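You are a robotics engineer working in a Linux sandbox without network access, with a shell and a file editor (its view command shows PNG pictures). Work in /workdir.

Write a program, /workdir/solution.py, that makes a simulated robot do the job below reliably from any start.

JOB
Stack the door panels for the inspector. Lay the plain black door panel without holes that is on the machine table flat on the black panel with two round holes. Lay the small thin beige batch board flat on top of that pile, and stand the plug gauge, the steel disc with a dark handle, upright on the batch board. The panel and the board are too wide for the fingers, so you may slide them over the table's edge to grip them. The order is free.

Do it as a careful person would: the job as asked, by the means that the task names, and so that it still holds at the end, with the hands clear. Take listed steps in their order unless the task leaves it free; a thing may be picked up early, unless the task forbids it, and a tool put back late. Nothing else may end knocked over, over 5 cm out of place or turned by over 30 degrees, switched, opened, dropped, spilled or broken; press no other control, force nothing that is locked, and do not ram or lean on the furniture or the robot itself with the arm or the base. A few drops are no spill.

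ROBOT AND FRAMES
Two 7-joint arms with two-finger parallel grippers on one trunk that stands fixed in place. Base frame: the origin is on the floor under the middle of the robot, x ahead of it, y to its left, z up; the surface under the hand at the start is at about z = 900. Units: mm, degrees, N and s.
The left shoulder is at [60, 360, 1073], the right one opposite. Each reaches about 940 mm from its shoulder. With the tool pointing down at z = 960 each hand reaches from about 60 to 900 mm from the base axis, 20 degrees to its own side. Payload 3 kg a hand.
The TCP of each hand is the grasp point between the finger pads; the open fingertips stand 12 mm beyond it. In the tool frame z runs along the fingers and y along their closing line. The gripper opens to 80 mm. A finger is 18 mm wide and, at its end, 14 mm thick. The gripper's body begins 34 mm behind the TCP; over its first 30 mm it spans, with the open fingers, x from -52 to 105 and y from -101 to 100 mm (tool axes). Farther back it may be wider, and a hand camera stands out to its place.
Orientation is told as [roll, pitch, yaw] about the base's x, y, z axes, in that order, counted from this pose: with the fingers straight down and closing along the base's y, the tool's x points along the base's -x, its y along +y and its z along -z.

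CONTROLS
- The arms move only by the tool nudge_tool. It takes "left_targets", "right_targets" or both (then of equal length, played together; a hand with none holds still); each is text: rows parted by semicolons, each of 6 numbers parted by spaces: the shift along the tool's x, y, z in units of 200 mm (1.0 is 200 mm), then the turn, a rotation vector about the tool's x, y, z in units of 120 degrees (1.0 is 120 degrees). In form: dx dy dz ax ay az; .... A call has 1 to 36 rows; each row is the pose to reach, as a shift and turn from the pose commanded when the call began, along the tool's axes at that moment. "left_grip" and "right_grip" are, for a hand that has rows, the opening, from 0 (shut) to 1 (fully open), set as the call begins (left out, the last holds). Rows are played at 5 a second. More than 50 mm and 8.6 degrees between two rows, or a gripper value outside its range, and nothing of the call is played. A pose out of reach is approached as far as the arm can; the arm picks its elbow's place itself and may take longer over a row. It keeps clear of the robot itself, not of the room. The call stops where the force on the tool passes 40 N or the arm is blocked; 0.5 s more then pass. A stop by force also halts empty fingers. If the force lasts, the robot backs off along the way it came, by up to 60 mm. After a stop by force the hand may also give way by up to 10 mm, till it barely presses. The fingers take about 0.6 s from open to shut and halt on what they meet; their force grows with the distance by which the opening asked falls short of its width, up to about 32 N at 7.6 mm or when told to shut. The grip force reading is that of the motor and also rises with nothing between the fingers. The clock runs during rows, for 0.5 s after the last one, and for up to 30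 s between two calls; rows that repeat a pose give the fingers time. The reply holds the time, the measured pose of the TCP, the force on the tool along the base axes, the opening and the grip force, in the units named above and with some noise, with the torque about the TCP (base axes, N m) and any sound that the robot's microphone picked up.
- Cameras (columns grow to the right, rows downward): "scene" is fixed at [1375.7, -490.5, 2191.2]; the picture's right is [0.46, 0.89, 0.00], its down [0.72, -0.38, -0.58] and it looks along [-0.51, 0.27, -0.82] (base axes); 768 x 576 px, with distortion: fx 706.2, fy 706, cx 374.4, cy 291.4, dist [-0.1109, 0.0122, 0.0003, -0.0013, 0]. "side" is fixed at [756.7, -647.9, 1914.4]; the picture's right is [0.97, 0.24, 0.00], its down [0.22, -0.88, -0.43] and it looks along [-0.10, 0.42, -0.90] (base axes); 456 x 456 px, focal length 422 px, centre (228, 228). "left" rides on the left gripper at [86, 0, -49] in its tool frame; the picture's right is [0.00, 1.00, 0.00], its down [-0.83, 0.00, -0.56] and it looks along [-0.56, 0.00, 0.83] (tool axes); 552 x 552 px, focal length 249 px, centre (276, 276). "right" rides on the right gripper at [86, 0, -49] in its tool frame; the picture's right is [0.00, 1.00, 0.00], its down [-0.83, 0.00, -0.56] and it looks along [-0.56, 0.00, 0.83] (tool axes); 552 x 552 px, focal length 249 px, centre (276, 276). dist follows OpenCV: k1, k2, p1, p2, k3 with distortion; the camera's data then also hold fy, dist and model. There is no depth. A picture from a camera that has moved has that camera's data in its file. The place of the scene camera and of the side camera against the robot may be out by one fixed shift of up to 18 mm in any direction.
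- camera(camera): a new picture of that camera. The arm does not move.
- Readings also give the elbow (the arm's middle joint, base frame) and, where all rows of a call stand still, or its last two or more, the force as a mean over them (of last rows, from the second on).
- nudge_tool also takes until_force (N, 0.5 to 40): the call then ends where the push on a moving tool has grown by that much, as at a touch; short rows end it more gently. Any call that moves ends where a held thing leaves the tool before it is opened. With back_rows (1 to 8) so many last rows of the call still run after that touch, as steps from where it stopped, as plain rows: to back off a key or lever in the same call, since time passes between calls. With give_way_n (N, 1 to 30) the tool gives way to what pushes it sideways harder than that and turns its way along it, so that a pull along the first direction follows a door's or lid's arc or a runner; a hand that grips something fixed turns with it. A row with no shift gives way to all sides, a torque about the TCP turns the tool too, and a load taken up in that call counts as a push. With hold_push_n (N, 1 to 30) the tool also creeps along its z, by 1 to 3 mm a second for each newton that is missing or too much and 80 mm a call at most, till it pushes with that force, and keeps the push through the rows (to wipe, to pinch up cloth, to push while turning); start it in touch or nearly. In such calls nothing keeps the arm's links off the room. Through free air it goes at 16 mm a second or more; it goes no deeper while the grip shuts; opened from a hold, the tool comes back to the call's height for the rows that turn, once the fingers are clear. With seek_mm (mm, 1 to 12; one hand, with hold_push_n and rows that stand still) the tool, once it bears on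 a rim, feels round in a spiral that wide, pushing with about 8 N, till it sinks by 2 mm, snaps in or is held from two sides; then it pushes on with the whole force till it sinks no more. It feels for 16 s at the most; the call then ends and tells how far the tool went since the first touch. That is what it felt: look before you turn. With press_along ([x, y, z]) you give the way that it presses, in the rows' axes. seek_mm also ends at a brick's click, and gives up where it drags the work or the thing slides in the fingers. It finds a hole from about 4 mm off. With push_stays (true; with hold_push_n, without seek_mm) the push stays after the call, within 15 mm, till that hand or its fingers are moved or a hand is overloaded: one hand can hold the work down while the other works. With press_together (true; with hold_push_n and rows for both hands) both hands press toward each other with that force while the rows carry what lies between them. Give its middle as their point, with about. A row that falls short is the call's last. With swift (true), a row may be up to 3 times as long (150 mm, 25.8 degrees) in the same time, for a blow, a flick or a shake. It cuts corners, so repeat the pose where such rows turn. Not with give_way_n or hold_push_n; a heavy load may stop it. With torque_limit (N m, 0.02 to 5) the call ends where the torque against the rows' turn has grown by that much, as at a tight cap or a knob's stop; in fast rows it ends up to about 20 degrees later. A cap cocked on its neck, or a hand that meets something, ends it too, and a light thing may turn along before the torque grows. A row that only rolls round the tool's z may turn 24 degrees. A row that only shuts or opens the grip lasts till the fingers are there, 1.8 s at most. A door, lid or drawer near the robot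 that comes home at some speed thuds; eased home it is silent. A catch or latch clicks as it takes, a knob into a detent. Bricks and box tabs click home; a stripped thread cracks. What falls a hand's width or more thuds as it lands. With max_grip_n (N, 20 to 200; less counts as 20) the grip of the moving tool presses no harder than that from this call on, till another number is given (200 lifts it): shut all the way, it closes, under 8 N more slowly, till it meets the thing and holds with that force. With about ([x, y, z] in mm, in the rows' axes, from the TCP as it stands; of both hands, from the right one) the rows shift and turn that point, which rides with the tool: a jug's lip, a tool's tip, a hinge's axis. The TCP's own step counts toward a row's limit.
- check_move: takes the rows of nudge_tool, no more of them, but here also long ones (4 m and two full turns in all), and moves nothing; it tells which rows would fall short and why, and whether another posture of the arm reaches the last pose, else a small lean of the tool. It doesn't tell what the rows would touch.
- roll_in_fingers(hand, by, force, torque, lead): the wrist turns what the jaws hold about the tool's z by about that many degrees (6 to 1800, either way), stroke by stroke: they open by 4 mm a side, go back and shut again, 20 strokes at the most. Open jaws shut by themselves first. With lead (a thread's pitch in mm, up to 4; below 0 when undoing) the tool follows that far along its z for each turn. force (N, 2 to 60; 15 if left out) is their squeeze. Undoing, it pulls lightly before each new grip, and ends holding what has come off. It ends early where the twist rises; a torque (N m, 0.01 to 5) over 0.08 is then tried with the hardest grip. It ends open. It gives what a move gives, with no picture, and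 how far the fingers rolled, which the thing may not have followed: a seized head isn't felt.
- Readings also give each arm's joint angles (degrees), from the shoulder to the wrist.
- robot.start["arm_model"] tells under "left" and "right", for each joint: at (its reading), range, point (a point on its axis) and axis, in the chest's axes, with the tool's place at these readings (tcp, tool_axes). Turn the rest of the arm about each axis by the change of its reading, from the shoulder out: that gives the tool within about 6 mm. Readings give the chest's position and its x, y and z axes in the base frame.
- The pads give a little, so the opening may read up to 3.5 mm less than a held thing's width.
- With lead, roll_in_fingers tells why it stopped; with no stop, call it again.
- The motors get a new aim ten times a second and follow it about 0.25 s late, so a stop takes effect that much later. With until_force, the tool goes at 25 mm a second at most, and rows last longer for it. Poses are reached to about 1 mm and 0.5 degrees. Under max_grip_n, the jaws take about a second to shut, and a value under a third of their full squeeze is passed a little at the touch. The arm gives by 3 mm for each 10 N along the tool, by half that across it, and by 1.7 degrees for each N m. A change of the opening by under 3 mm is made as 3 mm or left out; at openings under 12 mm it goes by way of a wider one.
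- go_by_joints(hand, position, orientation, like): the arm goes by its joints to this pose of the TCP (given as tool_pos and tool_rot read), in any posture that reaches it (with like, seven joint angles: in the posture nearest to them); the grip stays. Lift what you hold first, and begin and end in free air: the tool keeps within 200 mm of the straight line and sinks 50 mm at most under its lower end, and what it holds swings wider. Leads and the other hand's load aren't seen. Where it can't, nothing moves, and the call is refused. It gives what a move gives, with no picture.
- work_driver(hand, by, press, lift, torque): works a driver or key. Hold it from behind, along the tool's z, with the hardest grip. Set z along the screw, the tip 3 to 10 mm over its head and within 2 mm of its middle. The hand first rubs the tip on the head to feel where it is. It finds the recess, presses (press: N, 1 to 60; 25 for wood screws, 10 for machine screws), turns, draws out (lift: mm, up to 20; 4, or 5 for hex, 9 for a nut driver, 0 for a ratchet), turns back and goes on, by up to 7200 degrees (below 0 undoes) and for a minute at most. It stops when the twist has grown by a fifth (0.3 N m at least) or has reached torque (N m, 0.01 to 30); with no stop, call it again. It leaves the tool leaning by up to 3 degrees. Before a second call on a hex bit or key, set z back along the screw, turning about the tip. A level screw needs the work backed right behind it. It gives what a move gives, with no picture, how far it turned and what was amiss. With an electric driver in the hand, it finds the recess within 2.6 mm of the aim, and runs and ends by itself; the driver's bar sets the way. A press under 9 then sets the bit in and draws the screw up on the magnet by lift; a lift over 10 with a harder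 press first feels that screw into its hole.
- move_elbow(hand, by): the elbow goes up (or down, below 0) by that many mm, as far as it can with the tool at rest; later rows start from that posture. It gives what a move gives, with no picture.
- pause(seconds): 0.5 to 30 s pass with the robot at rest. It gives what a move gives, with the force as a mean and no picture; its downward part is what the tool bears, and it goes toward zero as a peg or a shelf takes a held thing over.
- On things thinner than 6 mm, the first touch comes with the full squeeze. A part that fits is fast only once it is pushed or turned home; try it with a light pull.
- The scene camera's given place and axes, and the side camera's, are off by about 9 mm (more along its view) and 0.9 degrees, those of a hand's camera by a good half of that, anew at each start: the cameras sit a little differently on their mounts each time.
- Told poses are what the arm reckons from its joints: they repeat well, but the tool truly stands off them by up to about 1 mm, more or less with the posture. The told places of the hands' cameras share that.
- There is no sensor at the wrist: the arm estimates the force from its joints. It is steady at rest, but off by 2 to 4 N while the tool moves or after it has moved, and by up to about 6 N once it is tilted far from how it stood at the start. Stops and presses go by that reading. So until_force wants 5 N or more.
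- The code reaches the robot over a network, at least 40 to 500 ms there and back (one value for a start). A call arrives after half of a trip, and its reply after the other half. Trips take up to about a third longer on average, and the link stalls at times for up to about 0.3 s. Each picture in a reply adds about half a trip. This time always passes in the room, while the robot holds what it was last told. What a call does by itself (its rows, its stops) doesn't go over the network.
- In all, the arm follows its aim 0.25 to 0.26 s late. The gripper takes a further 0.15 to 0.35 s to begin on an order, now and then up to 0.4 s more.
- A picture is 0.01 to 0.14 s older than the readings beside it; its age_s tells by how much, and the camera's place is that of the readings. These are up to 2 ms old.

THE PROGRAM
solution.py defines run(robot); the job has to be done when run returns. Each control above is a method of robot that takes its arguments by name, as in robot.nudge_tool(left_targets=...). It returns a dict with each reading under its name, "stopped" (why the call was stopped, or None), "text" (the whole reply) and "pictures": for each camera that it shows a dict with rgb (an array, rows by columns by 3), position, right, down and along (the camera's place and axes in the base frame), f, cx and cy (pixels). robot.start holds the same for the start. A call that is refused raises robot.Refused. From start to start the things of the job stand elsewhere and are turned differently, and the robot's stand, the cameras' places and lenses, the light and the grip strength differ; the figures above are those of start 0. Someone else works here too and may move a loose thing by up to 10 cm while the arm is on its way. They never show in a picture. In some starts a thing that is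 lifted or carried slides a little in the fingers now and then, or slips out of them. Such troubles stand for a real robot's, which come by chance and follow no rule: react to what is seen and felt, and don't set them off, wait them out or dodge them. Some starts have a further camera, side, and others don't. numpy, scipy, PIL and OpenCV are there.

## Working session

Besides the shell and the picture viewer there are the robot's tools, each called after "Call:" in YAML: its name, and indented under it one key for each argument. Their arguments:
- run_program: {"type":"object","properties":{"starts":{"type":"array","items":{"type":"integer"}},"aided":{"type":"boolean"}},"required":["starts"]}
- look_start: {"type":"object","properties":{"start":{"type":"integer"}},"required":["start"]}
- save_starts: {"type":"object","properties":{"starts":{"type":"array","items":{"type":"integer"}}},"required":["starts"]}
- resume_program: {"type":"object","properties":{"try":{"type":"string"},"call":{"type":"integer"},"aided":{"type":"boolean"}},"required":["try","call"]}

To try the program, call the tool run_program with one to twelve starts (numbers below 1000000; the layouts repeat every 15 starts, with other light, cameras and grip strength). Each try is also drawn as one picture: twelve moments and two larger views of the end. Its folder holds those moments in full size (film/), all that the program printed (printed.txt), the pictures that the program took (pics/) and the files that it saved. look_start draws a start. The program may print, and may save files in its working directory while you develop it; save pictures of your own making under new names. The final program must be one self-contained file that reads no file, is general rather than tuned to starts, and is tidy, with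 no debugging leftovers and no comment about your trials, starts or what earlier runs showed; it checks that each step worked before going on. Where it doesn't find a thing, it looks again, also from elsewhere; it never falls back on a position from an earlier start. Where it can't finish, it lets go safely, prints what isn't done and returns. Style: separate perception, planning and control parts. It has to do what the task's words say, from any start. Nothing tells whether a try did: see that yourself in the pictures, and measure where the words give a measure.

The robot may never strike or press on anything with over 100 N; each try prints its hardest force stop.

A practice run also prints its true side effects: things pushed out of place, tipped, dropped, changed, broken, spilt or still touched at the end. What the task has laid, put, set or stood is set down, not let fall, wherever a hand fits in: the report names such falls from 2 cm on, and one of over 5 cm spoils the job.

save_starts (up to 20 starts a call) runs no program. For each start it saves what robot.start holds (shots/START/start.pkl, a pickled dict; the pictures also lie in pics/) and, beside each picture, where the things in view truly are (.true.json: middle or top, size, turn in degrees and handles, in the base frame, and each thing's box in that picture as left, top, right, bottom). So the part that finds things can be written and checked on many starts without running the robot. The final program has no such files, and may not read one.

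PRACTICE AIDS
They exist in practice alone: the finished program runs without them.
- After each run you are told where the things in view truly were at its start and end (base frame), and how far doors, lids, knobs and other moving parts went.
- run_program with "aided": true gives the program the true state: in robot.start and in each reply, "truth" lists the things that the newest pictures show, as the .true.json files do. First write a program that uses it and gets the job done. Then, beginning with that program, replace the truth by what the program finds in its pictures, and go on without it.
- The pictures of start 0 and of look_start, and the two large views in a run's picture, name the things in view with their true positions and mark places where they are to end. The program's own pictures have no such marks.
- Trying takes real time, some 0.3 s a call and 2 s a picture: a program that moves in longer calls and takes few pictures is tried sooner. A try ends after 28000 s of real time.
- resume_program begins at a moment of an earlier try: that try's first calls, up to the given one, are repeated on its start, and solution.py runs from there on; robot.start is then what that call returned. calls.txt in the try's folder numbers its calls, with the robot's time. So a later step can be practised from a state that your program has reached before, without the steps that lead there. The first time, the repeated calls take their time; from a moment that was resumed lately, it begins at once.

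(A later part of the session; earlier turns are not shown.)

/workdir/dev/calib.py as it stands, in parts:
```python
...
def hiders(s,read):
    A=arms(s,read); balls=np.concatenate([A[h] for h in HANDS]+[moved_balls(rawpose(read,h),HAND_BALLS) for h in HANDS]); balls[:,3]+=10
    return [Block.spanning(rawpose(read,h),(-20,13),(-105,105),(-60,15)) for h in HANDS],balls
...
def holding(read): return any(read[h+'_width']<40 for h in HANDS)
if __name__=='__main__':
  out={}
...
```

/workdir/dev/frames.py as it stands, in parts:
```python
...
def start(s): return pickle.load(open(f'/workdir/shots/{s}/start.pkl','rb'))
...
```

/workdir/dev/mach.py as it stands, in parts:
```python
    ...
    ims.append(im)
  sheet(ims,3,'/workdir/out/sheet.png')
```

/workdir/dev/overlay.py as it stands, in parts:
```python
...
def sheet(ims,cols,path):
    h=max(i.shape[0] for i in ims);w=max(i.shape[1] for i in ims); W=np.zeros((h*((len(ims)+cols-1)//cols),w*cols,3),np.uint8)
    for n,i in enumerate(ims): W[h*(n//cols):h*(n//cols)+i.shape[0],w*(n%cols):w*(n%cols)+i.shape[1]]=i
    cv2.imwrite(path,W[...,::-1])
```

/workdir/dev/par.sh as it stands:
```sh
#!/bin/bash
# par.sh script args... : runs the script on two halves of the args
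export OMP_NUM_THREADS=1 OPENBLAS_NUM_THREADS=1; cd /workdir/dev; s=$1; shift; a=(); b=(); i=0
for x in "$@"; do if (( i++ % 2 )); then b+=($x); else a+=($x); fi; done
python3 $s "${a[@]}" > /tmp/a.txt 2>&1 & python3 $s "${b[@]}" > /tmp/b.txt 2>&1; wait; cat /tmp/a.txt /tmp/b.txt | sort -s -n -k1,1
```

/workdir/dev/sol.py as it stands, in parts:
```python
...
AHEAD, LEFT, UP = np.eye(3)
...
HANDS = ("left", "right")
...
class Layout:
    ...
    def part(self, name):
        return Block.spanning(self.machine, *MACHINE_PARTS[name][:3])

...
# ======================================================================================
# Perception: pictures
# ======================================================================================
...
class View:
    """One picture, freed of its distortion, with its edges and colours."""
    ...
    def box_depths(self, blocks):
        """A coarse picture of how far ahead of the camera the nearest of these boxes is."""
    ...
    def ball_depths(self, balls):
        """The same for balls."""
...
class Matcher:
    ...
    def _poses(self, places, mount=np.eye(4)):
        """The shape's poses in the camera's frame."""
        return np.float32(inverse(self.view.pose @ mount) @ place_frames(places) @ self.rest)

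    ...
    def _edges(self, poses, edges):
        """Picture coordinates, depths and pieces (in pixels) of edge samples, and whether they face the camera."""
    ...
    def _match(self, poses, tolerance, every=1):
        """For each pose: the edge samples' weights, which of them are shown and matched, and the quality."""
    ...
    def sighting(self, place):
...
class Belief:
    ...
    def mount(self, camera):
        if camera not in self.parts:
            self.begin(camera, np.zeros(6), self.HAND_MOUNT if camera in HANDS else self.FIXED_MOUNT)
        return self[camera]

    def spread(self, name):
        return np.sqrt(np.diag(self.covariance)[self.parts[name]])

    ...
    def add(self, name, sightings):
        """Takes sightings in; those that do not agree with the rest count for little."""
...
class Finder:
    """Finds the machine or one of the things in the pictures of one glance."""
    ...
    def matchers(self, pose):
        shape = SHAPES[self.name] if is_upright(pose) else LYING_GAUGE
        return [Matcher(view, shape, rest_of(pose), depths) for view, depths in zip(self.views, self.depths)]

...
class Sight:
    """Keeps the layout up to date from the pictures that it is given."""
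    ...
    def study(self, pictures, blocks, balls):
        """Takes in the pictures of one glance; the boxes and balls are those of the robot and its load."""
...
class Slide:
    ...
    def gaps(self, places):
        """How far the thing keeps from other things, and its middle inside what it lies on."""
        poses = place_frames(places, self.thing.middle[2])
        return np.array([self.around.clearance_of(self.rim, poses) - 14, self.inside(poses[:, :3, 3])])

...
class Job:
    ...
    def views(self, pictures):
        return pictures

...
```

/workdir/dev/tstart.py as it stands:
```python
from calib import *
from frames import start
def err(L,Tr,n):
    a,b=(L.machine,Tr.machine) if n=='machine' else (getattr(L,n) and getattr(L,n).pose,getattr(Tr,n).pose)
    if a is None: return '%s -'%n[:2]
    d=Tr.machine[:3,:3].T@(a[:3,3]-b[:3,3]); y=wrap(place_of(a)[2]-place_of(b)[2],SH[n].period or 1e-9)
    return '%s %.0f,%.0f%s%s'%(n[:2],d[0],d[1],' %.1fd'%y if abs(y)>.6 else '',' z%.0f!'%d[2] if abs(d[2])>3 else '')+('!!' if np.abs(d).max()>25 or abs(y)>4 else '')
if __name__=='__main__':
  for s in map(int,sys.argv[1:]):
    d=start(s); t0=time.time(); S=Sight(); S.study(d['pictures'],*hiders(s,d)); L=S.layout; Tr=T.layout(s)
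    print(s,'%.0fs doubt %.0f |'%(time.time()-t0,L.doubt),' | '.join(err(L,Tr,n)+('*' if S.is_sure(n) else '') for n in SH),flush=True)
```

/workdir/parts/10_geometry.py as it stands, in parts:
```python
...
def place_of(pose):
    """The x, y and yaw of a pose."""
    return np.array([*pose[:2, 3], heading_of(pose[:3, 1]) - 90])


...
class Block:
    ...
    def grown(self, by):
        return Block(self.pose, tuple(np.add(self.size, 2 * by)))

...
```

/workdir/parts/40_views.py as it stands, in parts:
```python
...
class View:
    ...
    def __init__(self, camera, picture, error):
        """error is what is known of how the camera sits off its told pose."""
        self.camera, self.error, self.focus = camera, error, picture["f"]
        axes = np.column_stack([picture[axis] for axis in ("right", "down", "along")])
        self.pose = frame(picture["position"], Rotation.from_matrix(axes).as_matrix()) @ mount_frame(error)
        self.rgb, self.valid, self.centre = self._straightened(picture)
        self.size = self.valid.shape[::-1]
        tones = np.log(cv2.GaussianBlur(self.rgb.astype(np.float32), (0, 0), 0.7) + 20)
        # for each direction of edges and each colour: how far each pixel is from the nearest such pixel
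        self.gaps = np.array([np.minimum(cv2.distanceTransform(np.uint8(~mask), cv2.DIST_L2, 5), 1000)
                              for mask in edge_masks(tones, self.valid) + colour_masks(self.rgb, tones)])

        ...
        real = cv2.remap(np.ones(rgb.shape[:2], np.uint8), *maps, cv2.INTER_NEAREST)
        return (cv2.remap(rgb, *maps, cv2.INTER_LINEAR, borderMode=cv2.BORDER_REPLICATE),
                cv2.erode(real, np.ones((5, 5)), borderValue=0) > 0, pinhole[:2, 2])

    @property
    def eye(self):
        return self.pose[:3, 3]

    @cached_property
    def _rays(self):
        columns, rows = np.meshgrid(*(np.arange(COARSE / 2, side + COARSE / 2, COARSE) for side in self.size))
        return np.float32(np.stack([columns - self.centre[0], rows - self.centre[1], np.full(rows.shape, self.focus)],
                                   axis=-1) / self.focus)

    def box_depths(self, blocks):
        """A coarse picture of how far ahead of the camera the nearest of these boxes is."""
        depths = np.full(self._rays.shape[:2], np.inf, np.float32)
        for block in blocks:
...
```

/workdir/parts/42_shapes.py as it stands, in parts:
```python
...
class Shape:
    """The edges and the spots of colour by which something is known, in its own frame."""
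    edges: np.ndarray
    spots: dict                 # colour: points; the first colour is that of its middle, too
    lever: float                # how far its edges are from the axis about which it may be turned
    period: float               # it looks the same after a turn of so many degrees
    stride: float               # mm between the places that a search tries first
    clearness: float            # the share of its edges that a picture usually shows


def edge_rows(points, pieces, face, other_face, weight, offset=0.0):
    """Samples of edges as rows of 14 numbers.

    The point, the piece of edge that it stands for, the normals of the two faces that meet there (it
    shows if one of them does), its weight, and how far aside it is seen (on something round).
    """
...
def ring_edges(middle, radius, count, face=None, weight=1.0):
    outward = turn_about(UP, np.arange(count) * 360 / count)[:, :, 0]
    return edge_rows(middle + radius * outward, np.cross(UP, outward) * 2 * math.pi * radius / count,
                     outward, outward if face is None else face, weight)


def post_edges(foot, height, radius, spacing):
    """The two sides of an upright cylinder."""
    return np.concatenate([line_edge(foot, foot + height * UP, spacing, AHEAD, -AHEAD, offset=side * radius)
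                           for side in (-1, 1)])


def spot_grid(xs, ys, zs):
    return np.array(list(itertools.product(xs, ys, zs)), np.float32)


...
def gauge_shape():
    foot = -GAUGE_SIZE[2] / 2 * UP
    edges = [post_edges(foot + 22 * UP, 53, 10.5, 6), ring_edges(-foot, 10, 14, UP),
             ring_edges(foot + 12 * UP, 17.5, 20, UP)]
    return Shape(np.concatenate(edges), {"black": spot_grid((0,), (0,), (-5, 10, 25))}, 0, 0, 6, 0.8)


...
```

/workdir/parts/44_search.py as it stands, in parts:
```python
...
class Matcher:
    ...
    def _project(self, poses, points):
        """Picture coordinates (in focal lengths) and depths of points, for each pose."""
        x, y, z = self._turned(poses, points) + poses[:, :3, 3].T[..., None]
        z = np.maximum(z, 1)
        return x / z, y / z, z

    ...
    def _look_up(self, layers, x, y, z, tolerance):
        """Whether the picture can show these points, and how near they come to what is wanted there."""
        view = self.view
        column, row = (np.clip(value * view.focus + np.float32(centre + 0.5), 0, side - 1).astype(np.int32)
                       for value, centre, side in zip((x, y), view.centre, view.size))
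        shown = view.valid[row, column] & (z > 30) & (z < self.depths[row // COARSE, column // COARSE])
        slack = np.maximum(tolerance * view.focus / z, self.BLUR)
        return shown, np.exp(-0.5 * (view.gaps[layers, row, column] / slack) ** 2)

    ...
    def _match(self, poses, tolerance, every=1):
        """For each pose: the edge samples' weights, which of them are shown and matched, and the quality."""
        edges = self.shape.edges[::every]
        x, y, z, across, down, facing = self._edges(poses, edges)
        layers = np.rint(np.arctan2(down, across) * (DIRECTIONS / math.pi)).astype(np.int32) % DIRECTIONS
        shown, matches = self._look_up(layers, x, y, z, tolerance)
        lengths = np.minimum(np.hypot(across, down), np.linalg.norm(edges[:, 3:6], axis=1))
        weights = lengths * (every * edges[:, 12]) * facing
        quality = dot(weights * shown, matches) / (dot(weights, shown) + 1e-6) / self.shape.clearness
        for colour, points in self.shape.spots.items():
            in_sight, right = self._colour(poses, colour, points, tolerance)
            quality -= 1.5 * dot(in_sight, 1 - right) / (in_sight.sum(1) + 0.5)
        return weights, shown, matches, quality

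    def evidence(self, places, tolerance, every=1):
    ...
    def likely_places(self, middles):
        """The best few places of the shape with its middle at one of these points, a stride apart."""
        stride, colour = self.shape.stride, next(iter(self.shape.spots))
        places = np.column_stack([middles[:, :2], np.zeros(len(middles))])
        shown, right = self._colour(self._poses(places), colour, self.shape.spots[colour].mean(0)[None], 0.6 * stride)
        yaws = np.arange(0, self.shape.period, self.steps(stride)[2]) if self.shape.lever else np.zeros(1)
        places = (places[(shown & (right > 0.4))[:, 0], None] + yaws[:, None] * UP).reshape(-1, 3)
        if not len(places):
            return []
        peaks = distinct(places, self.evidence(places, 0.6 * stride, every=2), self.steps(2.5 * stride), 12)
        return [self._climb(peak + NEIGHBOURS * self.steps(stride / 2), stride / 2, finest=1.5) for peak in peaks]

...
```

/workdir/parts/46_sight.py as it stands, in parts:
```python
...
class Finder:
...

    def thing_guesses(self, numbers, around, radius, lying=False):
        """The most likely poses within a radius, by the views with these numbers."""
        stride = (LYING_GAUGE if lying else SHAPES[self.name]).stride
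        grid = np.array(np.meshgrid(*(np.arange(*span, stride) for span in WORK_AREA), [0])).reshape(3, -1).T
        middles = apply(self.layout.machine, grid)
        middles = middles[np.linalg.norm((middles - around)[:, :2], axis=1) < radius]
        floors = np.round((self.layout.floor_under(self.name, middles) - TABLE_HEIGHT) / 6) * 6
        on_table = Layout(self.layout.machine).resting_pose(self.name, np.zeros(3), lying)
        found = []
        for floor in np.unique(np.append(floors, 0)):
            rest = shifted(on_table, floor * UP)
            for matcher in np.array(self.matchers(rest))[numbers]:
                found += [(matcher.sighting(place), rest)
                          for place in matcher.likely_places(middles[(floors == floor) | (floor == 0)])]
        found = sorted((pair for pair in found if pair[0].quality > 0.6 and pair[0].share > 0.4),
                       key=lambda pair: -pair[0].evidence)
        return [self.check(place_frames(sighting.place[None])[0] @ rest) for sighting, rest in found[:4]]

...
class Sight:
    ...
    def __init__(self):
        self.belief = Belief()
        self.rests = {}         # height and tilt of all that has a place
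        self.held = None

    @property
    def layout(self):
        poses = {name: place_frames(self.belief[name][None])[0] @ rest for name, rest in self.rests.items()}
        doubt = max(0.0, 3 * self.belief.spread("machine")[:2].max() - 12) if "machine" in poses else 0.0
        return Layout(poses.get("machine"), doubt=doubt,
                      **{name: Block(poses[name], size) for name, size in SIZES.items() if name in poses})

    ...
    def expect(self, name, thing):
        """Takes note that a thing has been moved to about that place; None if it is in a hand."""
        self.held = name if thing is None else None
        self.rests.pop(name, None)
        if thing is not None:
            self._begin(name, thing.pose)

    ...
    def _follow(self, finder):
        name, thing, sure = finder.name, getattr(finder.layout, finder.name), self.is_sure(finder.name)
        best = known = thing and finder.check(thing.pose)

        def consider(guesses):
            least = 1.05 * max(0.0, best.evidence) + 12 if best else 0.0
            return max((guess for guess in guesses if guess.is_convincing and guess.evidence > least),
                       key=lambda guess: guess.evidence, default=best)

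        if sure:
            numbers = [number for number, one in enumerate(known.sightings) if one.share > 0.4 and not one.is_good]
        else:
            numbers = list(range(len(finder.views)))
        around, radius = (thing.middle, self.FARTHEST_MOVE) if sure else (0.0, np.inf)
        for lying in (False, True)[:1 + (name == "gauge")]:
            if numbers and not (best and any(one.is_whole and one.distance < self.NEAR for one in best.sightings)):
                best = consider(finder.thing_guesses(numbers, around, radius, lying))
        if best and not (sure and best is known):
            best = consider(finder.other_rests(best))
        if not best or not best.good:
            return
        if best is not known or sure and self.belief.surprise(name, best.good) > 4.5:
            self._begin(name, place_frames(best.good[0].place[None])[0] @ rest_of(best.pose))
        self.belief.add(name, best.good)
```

```bash
cd /workdir; python3 - <<'E'
def sub(p,a,b,n=1):
    s=open(p).read(); assert a in s,(p,a); open(p,'w').write(s.replace(a,b))
sub('parts/42_shapes.py','''    edges = [post_edges(foot + 22 * UP, 53, 10.5, 6), ring_edges(-foot, 10, 14, UP),
             ring_edges(foot + 12 * UP, 17.5, 20, UP)]
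    return Shape(np.concatenate(edges), {"black": spot_grid((0,), (0,), (-5, 10, 25))}, 0, 0, 6, 0.8)
''','''    disc = foot + 12.5 * UP
    edges = [post_edges(foot + 20 * UP, 55, 10.5, 6), ring_edges(-foot, 10, 14, UP), ring_edges(disc, 17.5, 20, UP),
             ring_edges(disc, 7.5, 8), ring_edges(foot, 17.5, 14, weight=0.5)]
    return Shape(np.concatenate(edges), {"black": spot_grid((0,), (0,), (-5, 10, 25))}, 0, 0, 6, 0.8,
                 lighter=ring_edges(disc, 14, 8)[:, :3])
''')
sub('parts/42_shapes.py','''that a picture usually shows
''','''that a picture usually shows
    lighter: np.ndarray = None  # points that are lighter than the spots of its first colour

    @property
    def body(self):
        """The first colour and its spots."""
        return next(iter(self.spots.items()))
''')
sub('parts/40_views.py','''        # for each direction''','''        self.lightness = tones.mean(-1)
        # for each direction''')
sub('parts/40_views.py','''    @cached_property
    def _rays''','''    def pixels(self, x, y):
        """Rows and columns for picture coordinates (in focal lengths), kept within the picture."""
        return tuple(np.clip(value * self.focus + np.float32(centre + 0.5), 0, side - 1).astype(np.int32)
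                     for value, centre, side in zip((y, x), self.centre[::-1], self.valid.shape))

    @cached_property
    def _rays''')
sub('parts/44_search.py','''        column, row = (np.clip(value * view.focus + np.float32(centre + 0.5), 0, side - 1).astype(np.int32)
                       for value, centre, side in zip((x, y), view.centre, view.size))
''','''        row, column = view.pixels(x, y)
''')
sub('parts/44_search.py','''        return weights, shown, matches, quality
''','''        if self.shape.lighter is not None:
            light, dark = (self.view.lightness[self.view.pixels(*self._project(poses, points)[:2])].mean(1)
                           for points in (self.shape.lighter, self.shape.body[1]))
            quality -= np.clip(1.5 * (0.25 - light + dark), 0, 0.5)
        return weights, shown, matches, quality
''')
sub('parts/44_search.py','''        stride, colour = self.shape.stride, next(iter(self.shape.spots))
''','''        stride, (colour, spots) = self.shape.stride, self.shape.body
''')
sub('parts/44_search.py','self.shape.spots[colour].mean(0)[None]','spots.mean(0)[None]')
sub('parts/46_sight.py','''        for floor in np.unique(np.append(floors, 0)):''','''        for floor in np.unique(floors if raised else 0):''')
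sub('parts/46_sight.py','''                          for place in matcher.likely_places(middles[(floors == floor) | (floor == 0)])]''','''                          for place in matcher.likely_places(middles[floors == floor])]''')
sub('parts/46_sight.py','''    def thing_guesses(self, numbers, around, radius, lying=False):
        """The most likely poses within a radius, by the views with these numbers."""''','''    def thing_guesses(self, numbers, around, radius, raised, lying=False):
        """The most likely poses within a radius, by the views with these numbers; if raised, on other things too."""''')
sub('parts/46_sight.py','''        for lying in (False, True)[:1 + (name == "gauge")]:
            if numbers and not (best and any(one.is_whole and one.distance < self.NEAR for one in best.sightings)):
                best = consider(finder.thing_guesses(numbers, around, radius, lying))
''','''        for lying in (False, True)[:1 + (name == "gauge")]:
            numbers = [number for number in numbers if not lying or finder.views[number].camera in HANDS]
            if numbers and not (best and any(one.is_whole and one.distance < self.NEAR for one in best.sightings)):
                best = consider(finder.thing_guesses(numbers, around, radius, name in self.handled, lying))
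''')
sub('parts/46_sight.py','''        self.held = None

''','''        self.held, self.handled = None, set()

''')
sub('parts/46_sight.py','''        self.rests.pop(name, None)
''','''        self.handled.add(name)
        self.rests.pop(name, None)
''')
sub('parts/46_sight.py','3 * self.belief.spread("machine")[:2].max() - 12','4 * self.belief.spread("machine")[:2].max() - 12')
E
python3 build.py lib; dev/par.sh tstart.py $(seq 0 34) | grep -E '!|\b(ga|pl|bo) -( |$)|Error|line'
```

```text
12 7s doubt 3 | ma 4,3 | bo 5,2 | pl 6,3 | bo 6,1 -0.7d* | ga -218,-565 z-24!!!*
22 7s doubt 10 | ma -1,-14 | bo 2,0* | pl 2,-1 | bo 1,2 -0.7d | ga -232,-304 z-24!!!*
25 9s doubt 4 | ma -4,-6 | bo 0,5* | pl -1,31!! | bo -2,0* | ga 12,27!!
26 8s doubt 3 | ma -2,-3 | bo -3,1 0.7d | pl -9,-40 -0.7d!! | bo -4,-4* | ga -4,3*
27 8s doubt 3 | ma -0,1 | bo -1,3 | pl -3,3 | bo -0,3* | ga -226,-595 z-24!!!*
30 7s doubt 5 | ma 6,-0 | bo 4,3* | pl - | bo 6,0 | ga 6,3
```

```bash
cd /workdir; cat > dev/show.py <<'E'
"""Overlays for perception work."""
from calib import *
from overlay import sheet
from frames import start
def draw(im,m,place,k=1):
    poses=m._poses(place[None]); (w,),(sh,),(ma,),q=m._match(poses,0.); x,y,z,*_,facing=m._edges(poses,m.shape.edges); v=m.view
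    for i in range(len(w)):
        if not facing[0,i] or z[0,i]<30: continue
        p=(np.array([x[0,i],y[0,i]])*v.focus+v.centre+.5)*k-.5
        if np.abs(p).max()<5000: cv2.circle(im,tuple(np.int32(p*16)),14,(0,120,255) if not sh[i] else (0,255,0) if ma[i]>.5 else (255,0,0),-1,cv2.LINE_AA,4)
    return q[0]
def overlay(S,pics,hid,cams,label='',names=('bored','plain','board','gauge'),k=1,edges=False):
    L=S.layout; ims=[]
    for c in cams:
        if c not in pics: continue
        v=View(c,pics[c],S.belief.mount(c)); d0=np.minimum(v.box_depths(hid[0]),v.ball_depths(hid[1]))
        d=np.minimum(d0,v.box_depths([L.part(n).grown(.85*MACHINE_PARTS[n][3]) for n in HIDING_PARTS])); im=v.rgb.copy(); txt=label+' '+c
        if edges: im[v.gaps[:DIRECTIONS].min(0)==0]=(255,255,0)
        im=cv2.resize(im,None,fx=k,fy=k)
        for n in names:
            pose=L.machine if n=='machine' else getattr(L,n) and getattr(L,n).pose
            if pose is None: continue
            m=Finder(n,L,[v],[d0 if n=='machine' else d]).matchers(pose)[0]; draw(im,m,place_of(pose),k); g=m.sighting(place_of(pose)); txt+=' %s %.2f/%.1f'%(n[:3],g.quality,g.share)
        cv2.putText(im,txt,(4,14),0,.42,(0,0,0),3); cv2.putText(im,txt,(4,14),0,.42,(255,255,0),1); ims.append(im)
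    return ims
if __name__=='__main__':
    ims=[]
    for a in sys.argv[1:]:
        s,*cams=a.split(','); d=start(int(s)); S=Sight(); h=hiders(int(s),d); S.study(d['pictures'],*h); ims+=overlay(S,d['pictures'],h,cams,s)
    sheet(ims,3 if max(i.shape[1] for i in ims)<600 else 2,'/workdir/out/sheet.png')
E
export OMP_NUM_THREADS=1 OPENBLAS_NUM_THREADS=1; cd dev; python3 show.py 12,right 22,right 27,right 25,left,side 26,side
```

```text
(no output)
```

View /workdir/out/sheet.png

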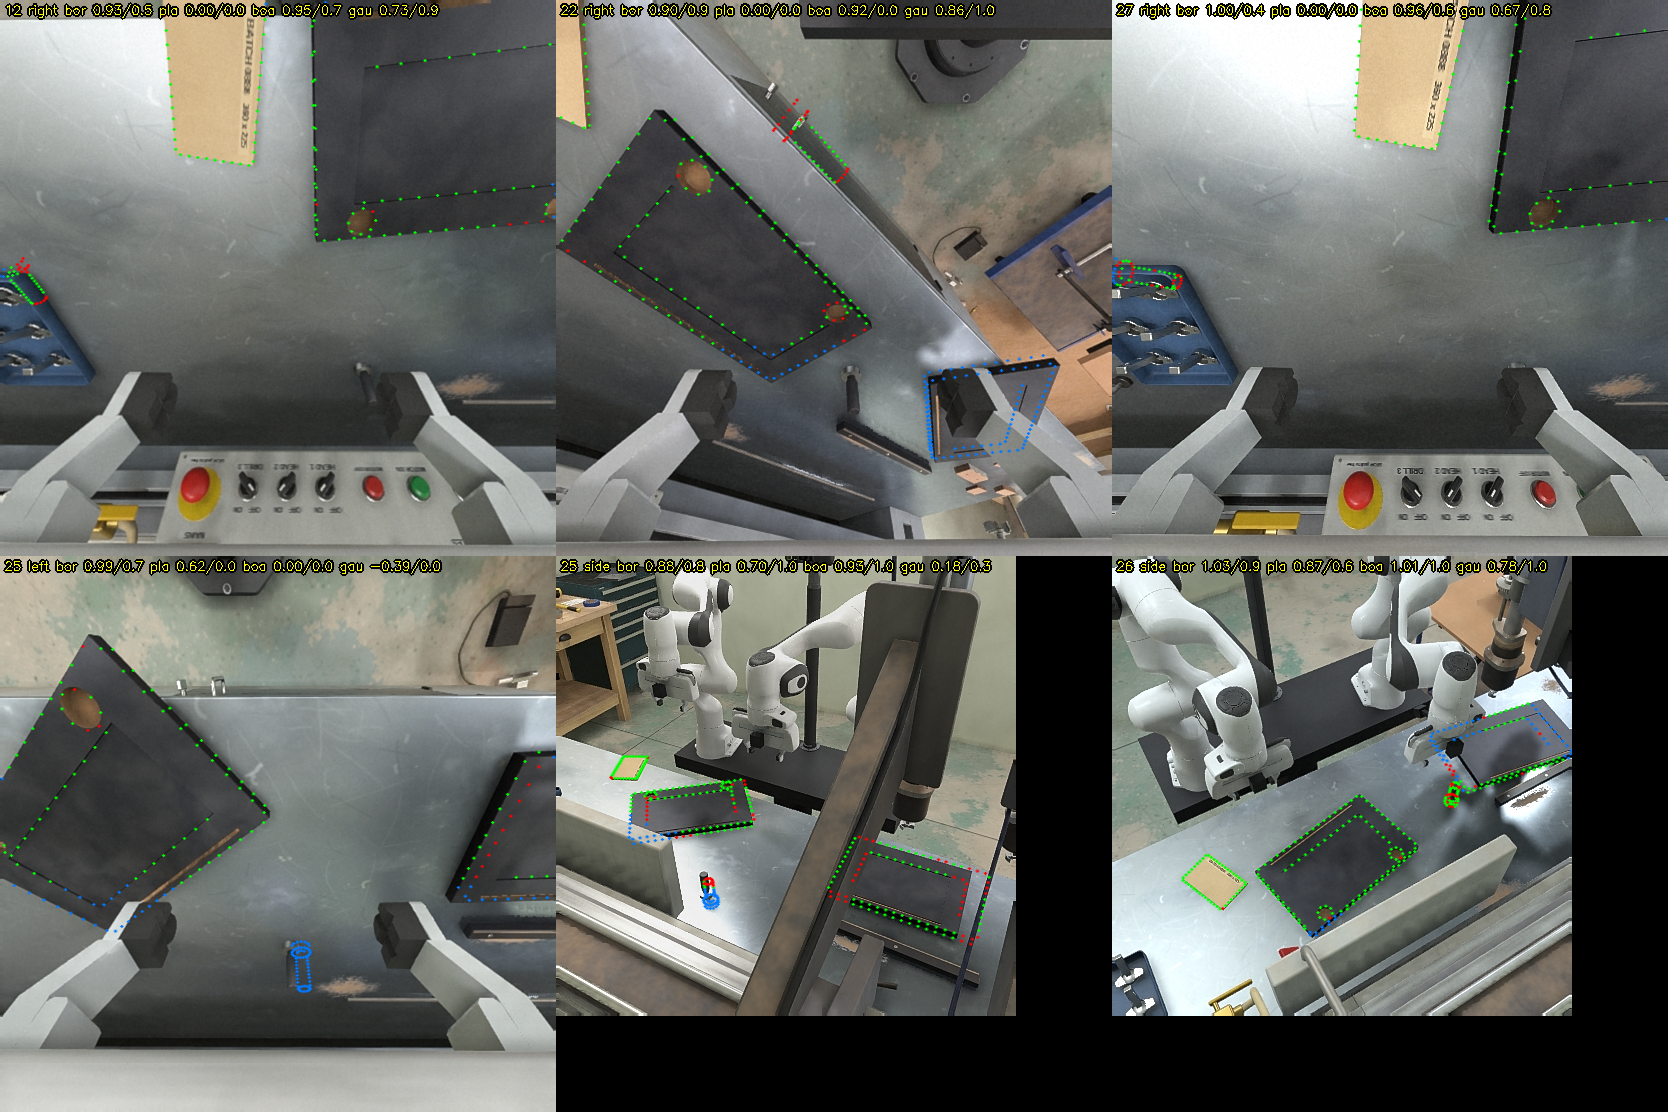

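```bash
cd /workdir && wc -l parts/*.py dev/*.py
```

```text
    14 parts/00_head.py
   182 parts/10_geometry.py
   182 parts/20_robot_model.py
   100 parts/30_workplace.py
   101 parts/40_views.py
   112 parts/42_shapes.py
   167 parts/44_search.py
    73 parts/45_belief.py
   178 parts/46_sight.py
   184 parts/50_space.py
   242 parts/52_motion.py
   513 parts/54_skills.py
    22 parts/56_looks.py
   179 parts/70_control.py
   100 parts/72_handling.py
   241 parts/80_job.py
     3 dev/aided.py
    38 dev/calib.py
    30 dev/colstat.py
    26 dev/data.py
     9 dev/dbg1.py
     4 dev/dbg2.py
    21 dev/dbg_carry.py
    20 dev/dbg_grid.py
    33 dev/feas.py
    32 dev/fitgauge.py
    44 dev/fitmach.py
    29 dev/frames.py
    73 dev/harness.py
    17 dev/kin0.py
    15 dev/logview.py
    28 dev/mach.py
    21 dev/null1.py
    24 dev/overlay.py
    40 dev/plantest.py
     9 dev/sheets.py
    30 dev/show.py
  2620 dev/sol.py
    13 dev/tmach.py
    10 dev/truth.py
    11 dev/tstart.py
    52 dev/xp.py
  5842 total
```

```bash
cd /workdir && cat parts/00_head.py parts/10_geometry.py parts/30_workplace.py
```

```text
"""Stack two door panels, a batch board and a plug gauge on a boring machine's table."""

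import copy
import itertools
import math
from contextlib import contextmanager
from dataclasses import dataclass, field, replace
from functools import cached_property, partial

import cv2
import numpy as np
from scipy import linalg, ndimage, optimize, spatial
from scipy.sparse import csgraph, csr_matrix
from scipy.spatial.transform import Rotation
# ======================================================================================
# Geometry
# ======================================================================================

AHEAD, LEFT, UP = np.eye(3)
TOOL_DOWN = np.diag([-1.0, 1.0, -1.0])


def unit(v):
    v = np.asarray(v, float)
    return v / np.linalg.norm(v, axis=-1, keepdims=True)


def wrap(angle, period=360.0):
    """The angle brought into -period/2 .. period/2."""
    return (angle + period / 2) % period - period / 2


def heading_vector(heading):
    return np.array([math.cos(math.radians(heading)), math.sin(math.radians(heading)), 0.0])


def heading_of(v):
    return math.degrees(math.atan2(v[1], v[0]))


def dot(a, b):
    return (a * b).sum(-1)


def leading(flags):
    """How many of the flags are true before the first that is not."""
    return len(flags) if np.all(flags) else int(np.argmin(flags))


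def cross_matrix(v):
    return np.array([[0, -v[2], v[1]], [v[2], 0, -v[0]], [-v[1], v[0], 0]])


def turn_about(axis, degrees):
    """The rotation about a unit axis by one angle, or one for each of many."""
    cross, angle = cross_matrix(axis), np.radians(degrees)[..., None, None]
    return np.eye(3) + np.sin(angle) * cross + (1 - np.cos(angle)) * (cross @ cross)


def frame(position=(0, 0, 0), axes=None):
    """A pose as a 4 x 4 matrix."""
    pose = np.eye(4)
    pose[:3, 3] = position
    if axes is not None:
        pose[:3, :3] = axes
    return pose


def frames(positions, axes):
    poses = np.tile(np.eye(4), (len(positions), 1, 1))
    poses[:, :3, 3], poses[:, :3, :3] = positions, axes
    return poses


def flat_frame(x, y, z, yaw):
    return frame((x, y, z), turn_about(UP, yaw))


def place_of(pose):
    """The x, y and yaw of a pose."""
    return np.array([*pose[:2, 3], heading_of(pose[:3, 1]) - 90])


def place_frames(places, height=0.0):
    return frames(places * (1, 1, 0) + height * UP, turn_about(UP, places[:, 2]))


def is_upright(pose):
    return pose[2, 2] > 0.7


def inverse(pose):
    return frame(-pose[:3, :3].T @ pose[:3, 3], pose[:3, :3].T)


def apply(pose, points):
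    return np.asarray(points, float) @ pose[:3, :3].T + pose[:3, 3]


def shifted(pose, by):
    """The pose moved by a vector of the base frame."""
    return frame(pose[:3, 3] + by, pose[:3, :3])


def backed_off(pose, distance):
    """The tool pose drawn back along the fingers."""
    return shifted(pose, -distance * pose[:3, 2])


def pose_gap(a, b):
    """Distance in mm and angle in degrees between two poses."""
    cosine = (np.trace(a[:3, :3].T @ b[:3, :3]) - 1) / 2
    return np.linalg.norm(a[:3, 3] - b[:3, 3]), math.degrees(math.acos(min(1.0, max(-1.0, cosine))))


def interpolate(start, poses, step=40.0, turn=7.0):
    """Straight ways from start through the poses, cut into short steps (start left out)."""
    steps = []
    for end in poses:
        distance, angle = pose_gap(start, end)
        count = max(1, math.ceil(max(distance / step, angle / turn) - 1e-6))
        shares = np.arange(1, count + 1)[:, None] / count
        twist = Rotation.from_matrix(start[:3, :3].T @ end[:3, :3]).as_rotvec()
        steps.append(frames(start[:3, 3] + shares * (end[:3, 3] - start[:3, 3]),
                            start[:3, :3] @ Rotation.from_rotvec(shares * twist).as_matrix()))
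        start = end
    return np.concatenate(steps)


def subdivide(corners, steps):
    """Straight ways through rows of numbers, cut so that no number changes by more than its step."""
    corners = np.asarray(corners, float)
    parts = [corners[:1]]
    for start, end in itertools.pairwise(corners):
        count = max(1, math.ceil(np.max(np.abs(end - start) / steps)))
        parts.append(np.linspace(start, end, count + 1)[1:])
    return np.concatenate(parts)


def tool_axes(heading, pitch, roll):
    """Axes of a tool that points along a heading, pitched below the level.

    With roll 0 the fingers close level and the hand camera is on the underside; with roll
    90 or -90 one finger is above the other.
    """
    ahead = heading_vector(heading)
    z = ahead * math.cos(math.radians(pitch)) - UP * math.sin(math.radians(pitch))
    y = turn_about(z, roll) @ heading_vector(heading + 90)
    return np.column_stack([cross_matrix(y) @ z, y, z])


@dataclass(frozen=True)
class Block:
    """A box given by the pose of its middle and its size."""
    pose: np.ndarray
    size: tuple

    @staticmethod
    def spanning(pose, x, y, z):
        """The box that spans these ranges along the axes of a pose."""
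        low, high = np.array([x, y, z], float).T
        return Block(pose @ frame((low + high) / 2), tuple(high - low))

    @property
    def middle(self):
        return self.pose[:3, 3]

    @property
    def yaw(self):
        return heading_of(self.pose[:3, 0])

    @property
    def top(self):
        return self.middle[2] + self.size[2] / 2

    def grown(self, by):
        return Block(self.pose, tuple(np.add(self.size, 2 * by)))

    def outline(self, grow=0.0):
        """The corners of the top face, counter-clockwise."""
        x, y, z = np.array(self.size) / 2 + [grow, grow, 0]
        return apply(self.pose, [(x, y, z), (-x, y, z), (-x, -y, z), (x, -y, z)])

    def covers(self, point, margin=0.0):
        """Whether a point lies over or under the box, at least margin inside its outline."""
        local = apply(inverse(self.pose), point)
        return np.all(np.abs(local[..., :2]) <= np.array(self.size[:2]) / 2 - margin, axis=-1)

    def gap_to(self, other):
        """A lower bound of the level distance between two flat boxes (below 0: they overlap)."""
        gaps = []
        for a, b in ((self, other), (other, self)):
            corners = apply(inverse(a.pose), b.outline())[:, :2]
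            half = np.array(a.size[:2]) / 2
            gaps += [*(corners.min(0) - half), *(-half - corners.max(0))]
        return max(gaps)
# ======================================================================================
# Model of the workplace and the things
# ======================================================================================

PANEL_SIZE = (360.0, 225.0, 18.0)
PANEL_RECESS = 2.4          # the field inside a panel's frame lies this much lower
PANEL_FIELD = (260.0, 125.0, PANEL_RECESS)
FRAME_WIDTH = (PANEL_SIZE[1] - PANEL_FIELD[1]) / 2
BOARD_SIZE = (140.0, 90.0, 6.0)
GAUGE_SIZE = (35.0, 35.0, 77.0)
SIZES = {"bored": PANEL_SIZE, "plain": PANEL_SIZE, "board": BOARD_SIZE, "gauge": GAUGE_SIZE}   # from the bottom up
SUPPORTS = {upper: lower for lower, upper in itertools.pairwise(SIZES)}
TABLE_HEIGHT = 900.0

# The machine frame has its origin on the table's front edge, in front of the nearer boring
# head; x points into the table, y along the edge and z up from the table top.
# Parts: ranges of x, y and z, and a radius by which the part is rounded out.
MACHINE_PARTS = {
    "table": ((-4, 1100), (-2100, 655), (-900, 0), 1),
    "cupboard handles": ((-45, 0), (-1000, 0), (-900, -260), 10),
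    "fence": ((343, 373), (-113, 252), (0, 22), 6),
    "offcuts": ((150, 400), (297, 640), (0, 22), 4),
    "hinge tray": ((258, 560), (-1290, -1083), (0, 70), 10),
    "near bit": ((144, 144), (0, 0), (207, 260), 30),
    "far bit": ((144, 144), (244, 244), (207, 260), 30),
    "near head": ((144, 144), (0, 0), (252, 1000), 57),
    "far head": ((144, 144), (244, 244), (252, 1000), 57),
    "depth stops": ((80, 150), (-25, 270), (385, 1000), 12),
    "head carriers": ((180, 340), (-95, 340), (430, 1000), 15),
    "carrier arms": ((340, 1100), (-70, 315), (310, 1000), 15),
    "control box": ((560, 700), (-885, -355), (131, 340), 6),
    "buttons": ((547, 560), (-585, -394), (167, 300), 7),
    "switches": ((534, 560), (-870, -612), (163, 300), 10),
    "stop button": ((515, 560), (-860, -797), (160, 222), 10),
    "air valve": ((515, 700), (-1220, -890), (130, 300), 12),
    "gantry": ((650, 1100), (-2100, 655), (0, 330), 10),
    "trolley": ((-1000, -130), (425, 1500), (-900, -172), 20),
    "trolley load": ((-620, -235), (745, 1500), (-180, 400), 20),
}


@dataclass(frozen=True)
class Layout:
    """Where the machine and the four things of the job are; None for what is not known."""
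    machine: np.ndarray = None
    bored: Block = None
    plain: Block = None
    board: Block = None
    gauge: Block = None
    doubt: float = 0.0          # by how much all of this may be off

    def without(self, *names):
        return replace(self, **dict.fromkeys(names))

    def things(self):
        return {name: getattr(self, name) for name in SIZES if getattr(self, name) is not None}

    def below(self, name):
        """The things that come before this one in the pile, wherever they are."""
        return list(self.without(*list(SIZES)[list(SIZES).index(name):]).things().values())

    def above(self, name):
        return list(self.without(*list(SIZES)[:list(SIZES).index(name) + 1]).things().values())

    @property
    def table_height(self):
        return self.machine[2, 3]

    @property
    def inward(self):
        """The heading that leads from the table's edge straight into the table."""
        return heading_of(self.machine[:3, 0])

    def depth_of(self, points):
        """How far points lie inside the table's front edge."""
        return apply(inverse(self.machine), points)[..., 0]

    def part(self, name):
        return Block.spanning(self.machine, *MACHINE_PARTS[name][:3])

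    def floor_under(self, name, points):
        """The height at which a thing would find support at these points."""
        heights = np.full(len(points), self.table_height)
        for thing in self.below(name):
            in_field = (thing.size == PANEL_SIZE) & Block(thing.pose, PANEL_FIELD).covers(points)
            tops = thing.top - PANEL_RECESS * in_field - (points - thing.middle)[:, :2] @ thing.pose[:2, 2]
            heights = np.where(thing.covers(points * (1, 1, 0) + thing.top * UP, 4), np.maximum(heights, tops), heights)
        return heights

    def resting_pose(self, name, place, lying=False):
        """The pose in which a thing comes to rest at a place (x, y and yaw)."""
        size, level = np.array(SIZES[name]), flat_frame(*place[:2], 0, place[2])
        if name == "gauge":
            floor = self.floor_under(name, level[None, :3, 3])[0]
            return level @ (frame((0, 0, floor + 14), turn_about(LEFT, 96)) if lying else frame((0, 0, floor + size[2] / 2)))
        grid = np.array(list(itertools.product(*np.linspace(-size / 2, size / 2, 21).T[:2], [0])))
        slope_x, slope_y, height = optimize.linprog(UP, -(grid + UP), -self.floor_under(name, apply(level, grid)),
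                                                    bounds=(None, None)).x
        axes = turn_about(LEFT, -math.degrees(math.atan(slope_x))) @ turn_about(AHEAD, math.degrees(math.atan(slope_y)))
        return level @ frame((0, 0, height + size[2] / 2), axes)
```

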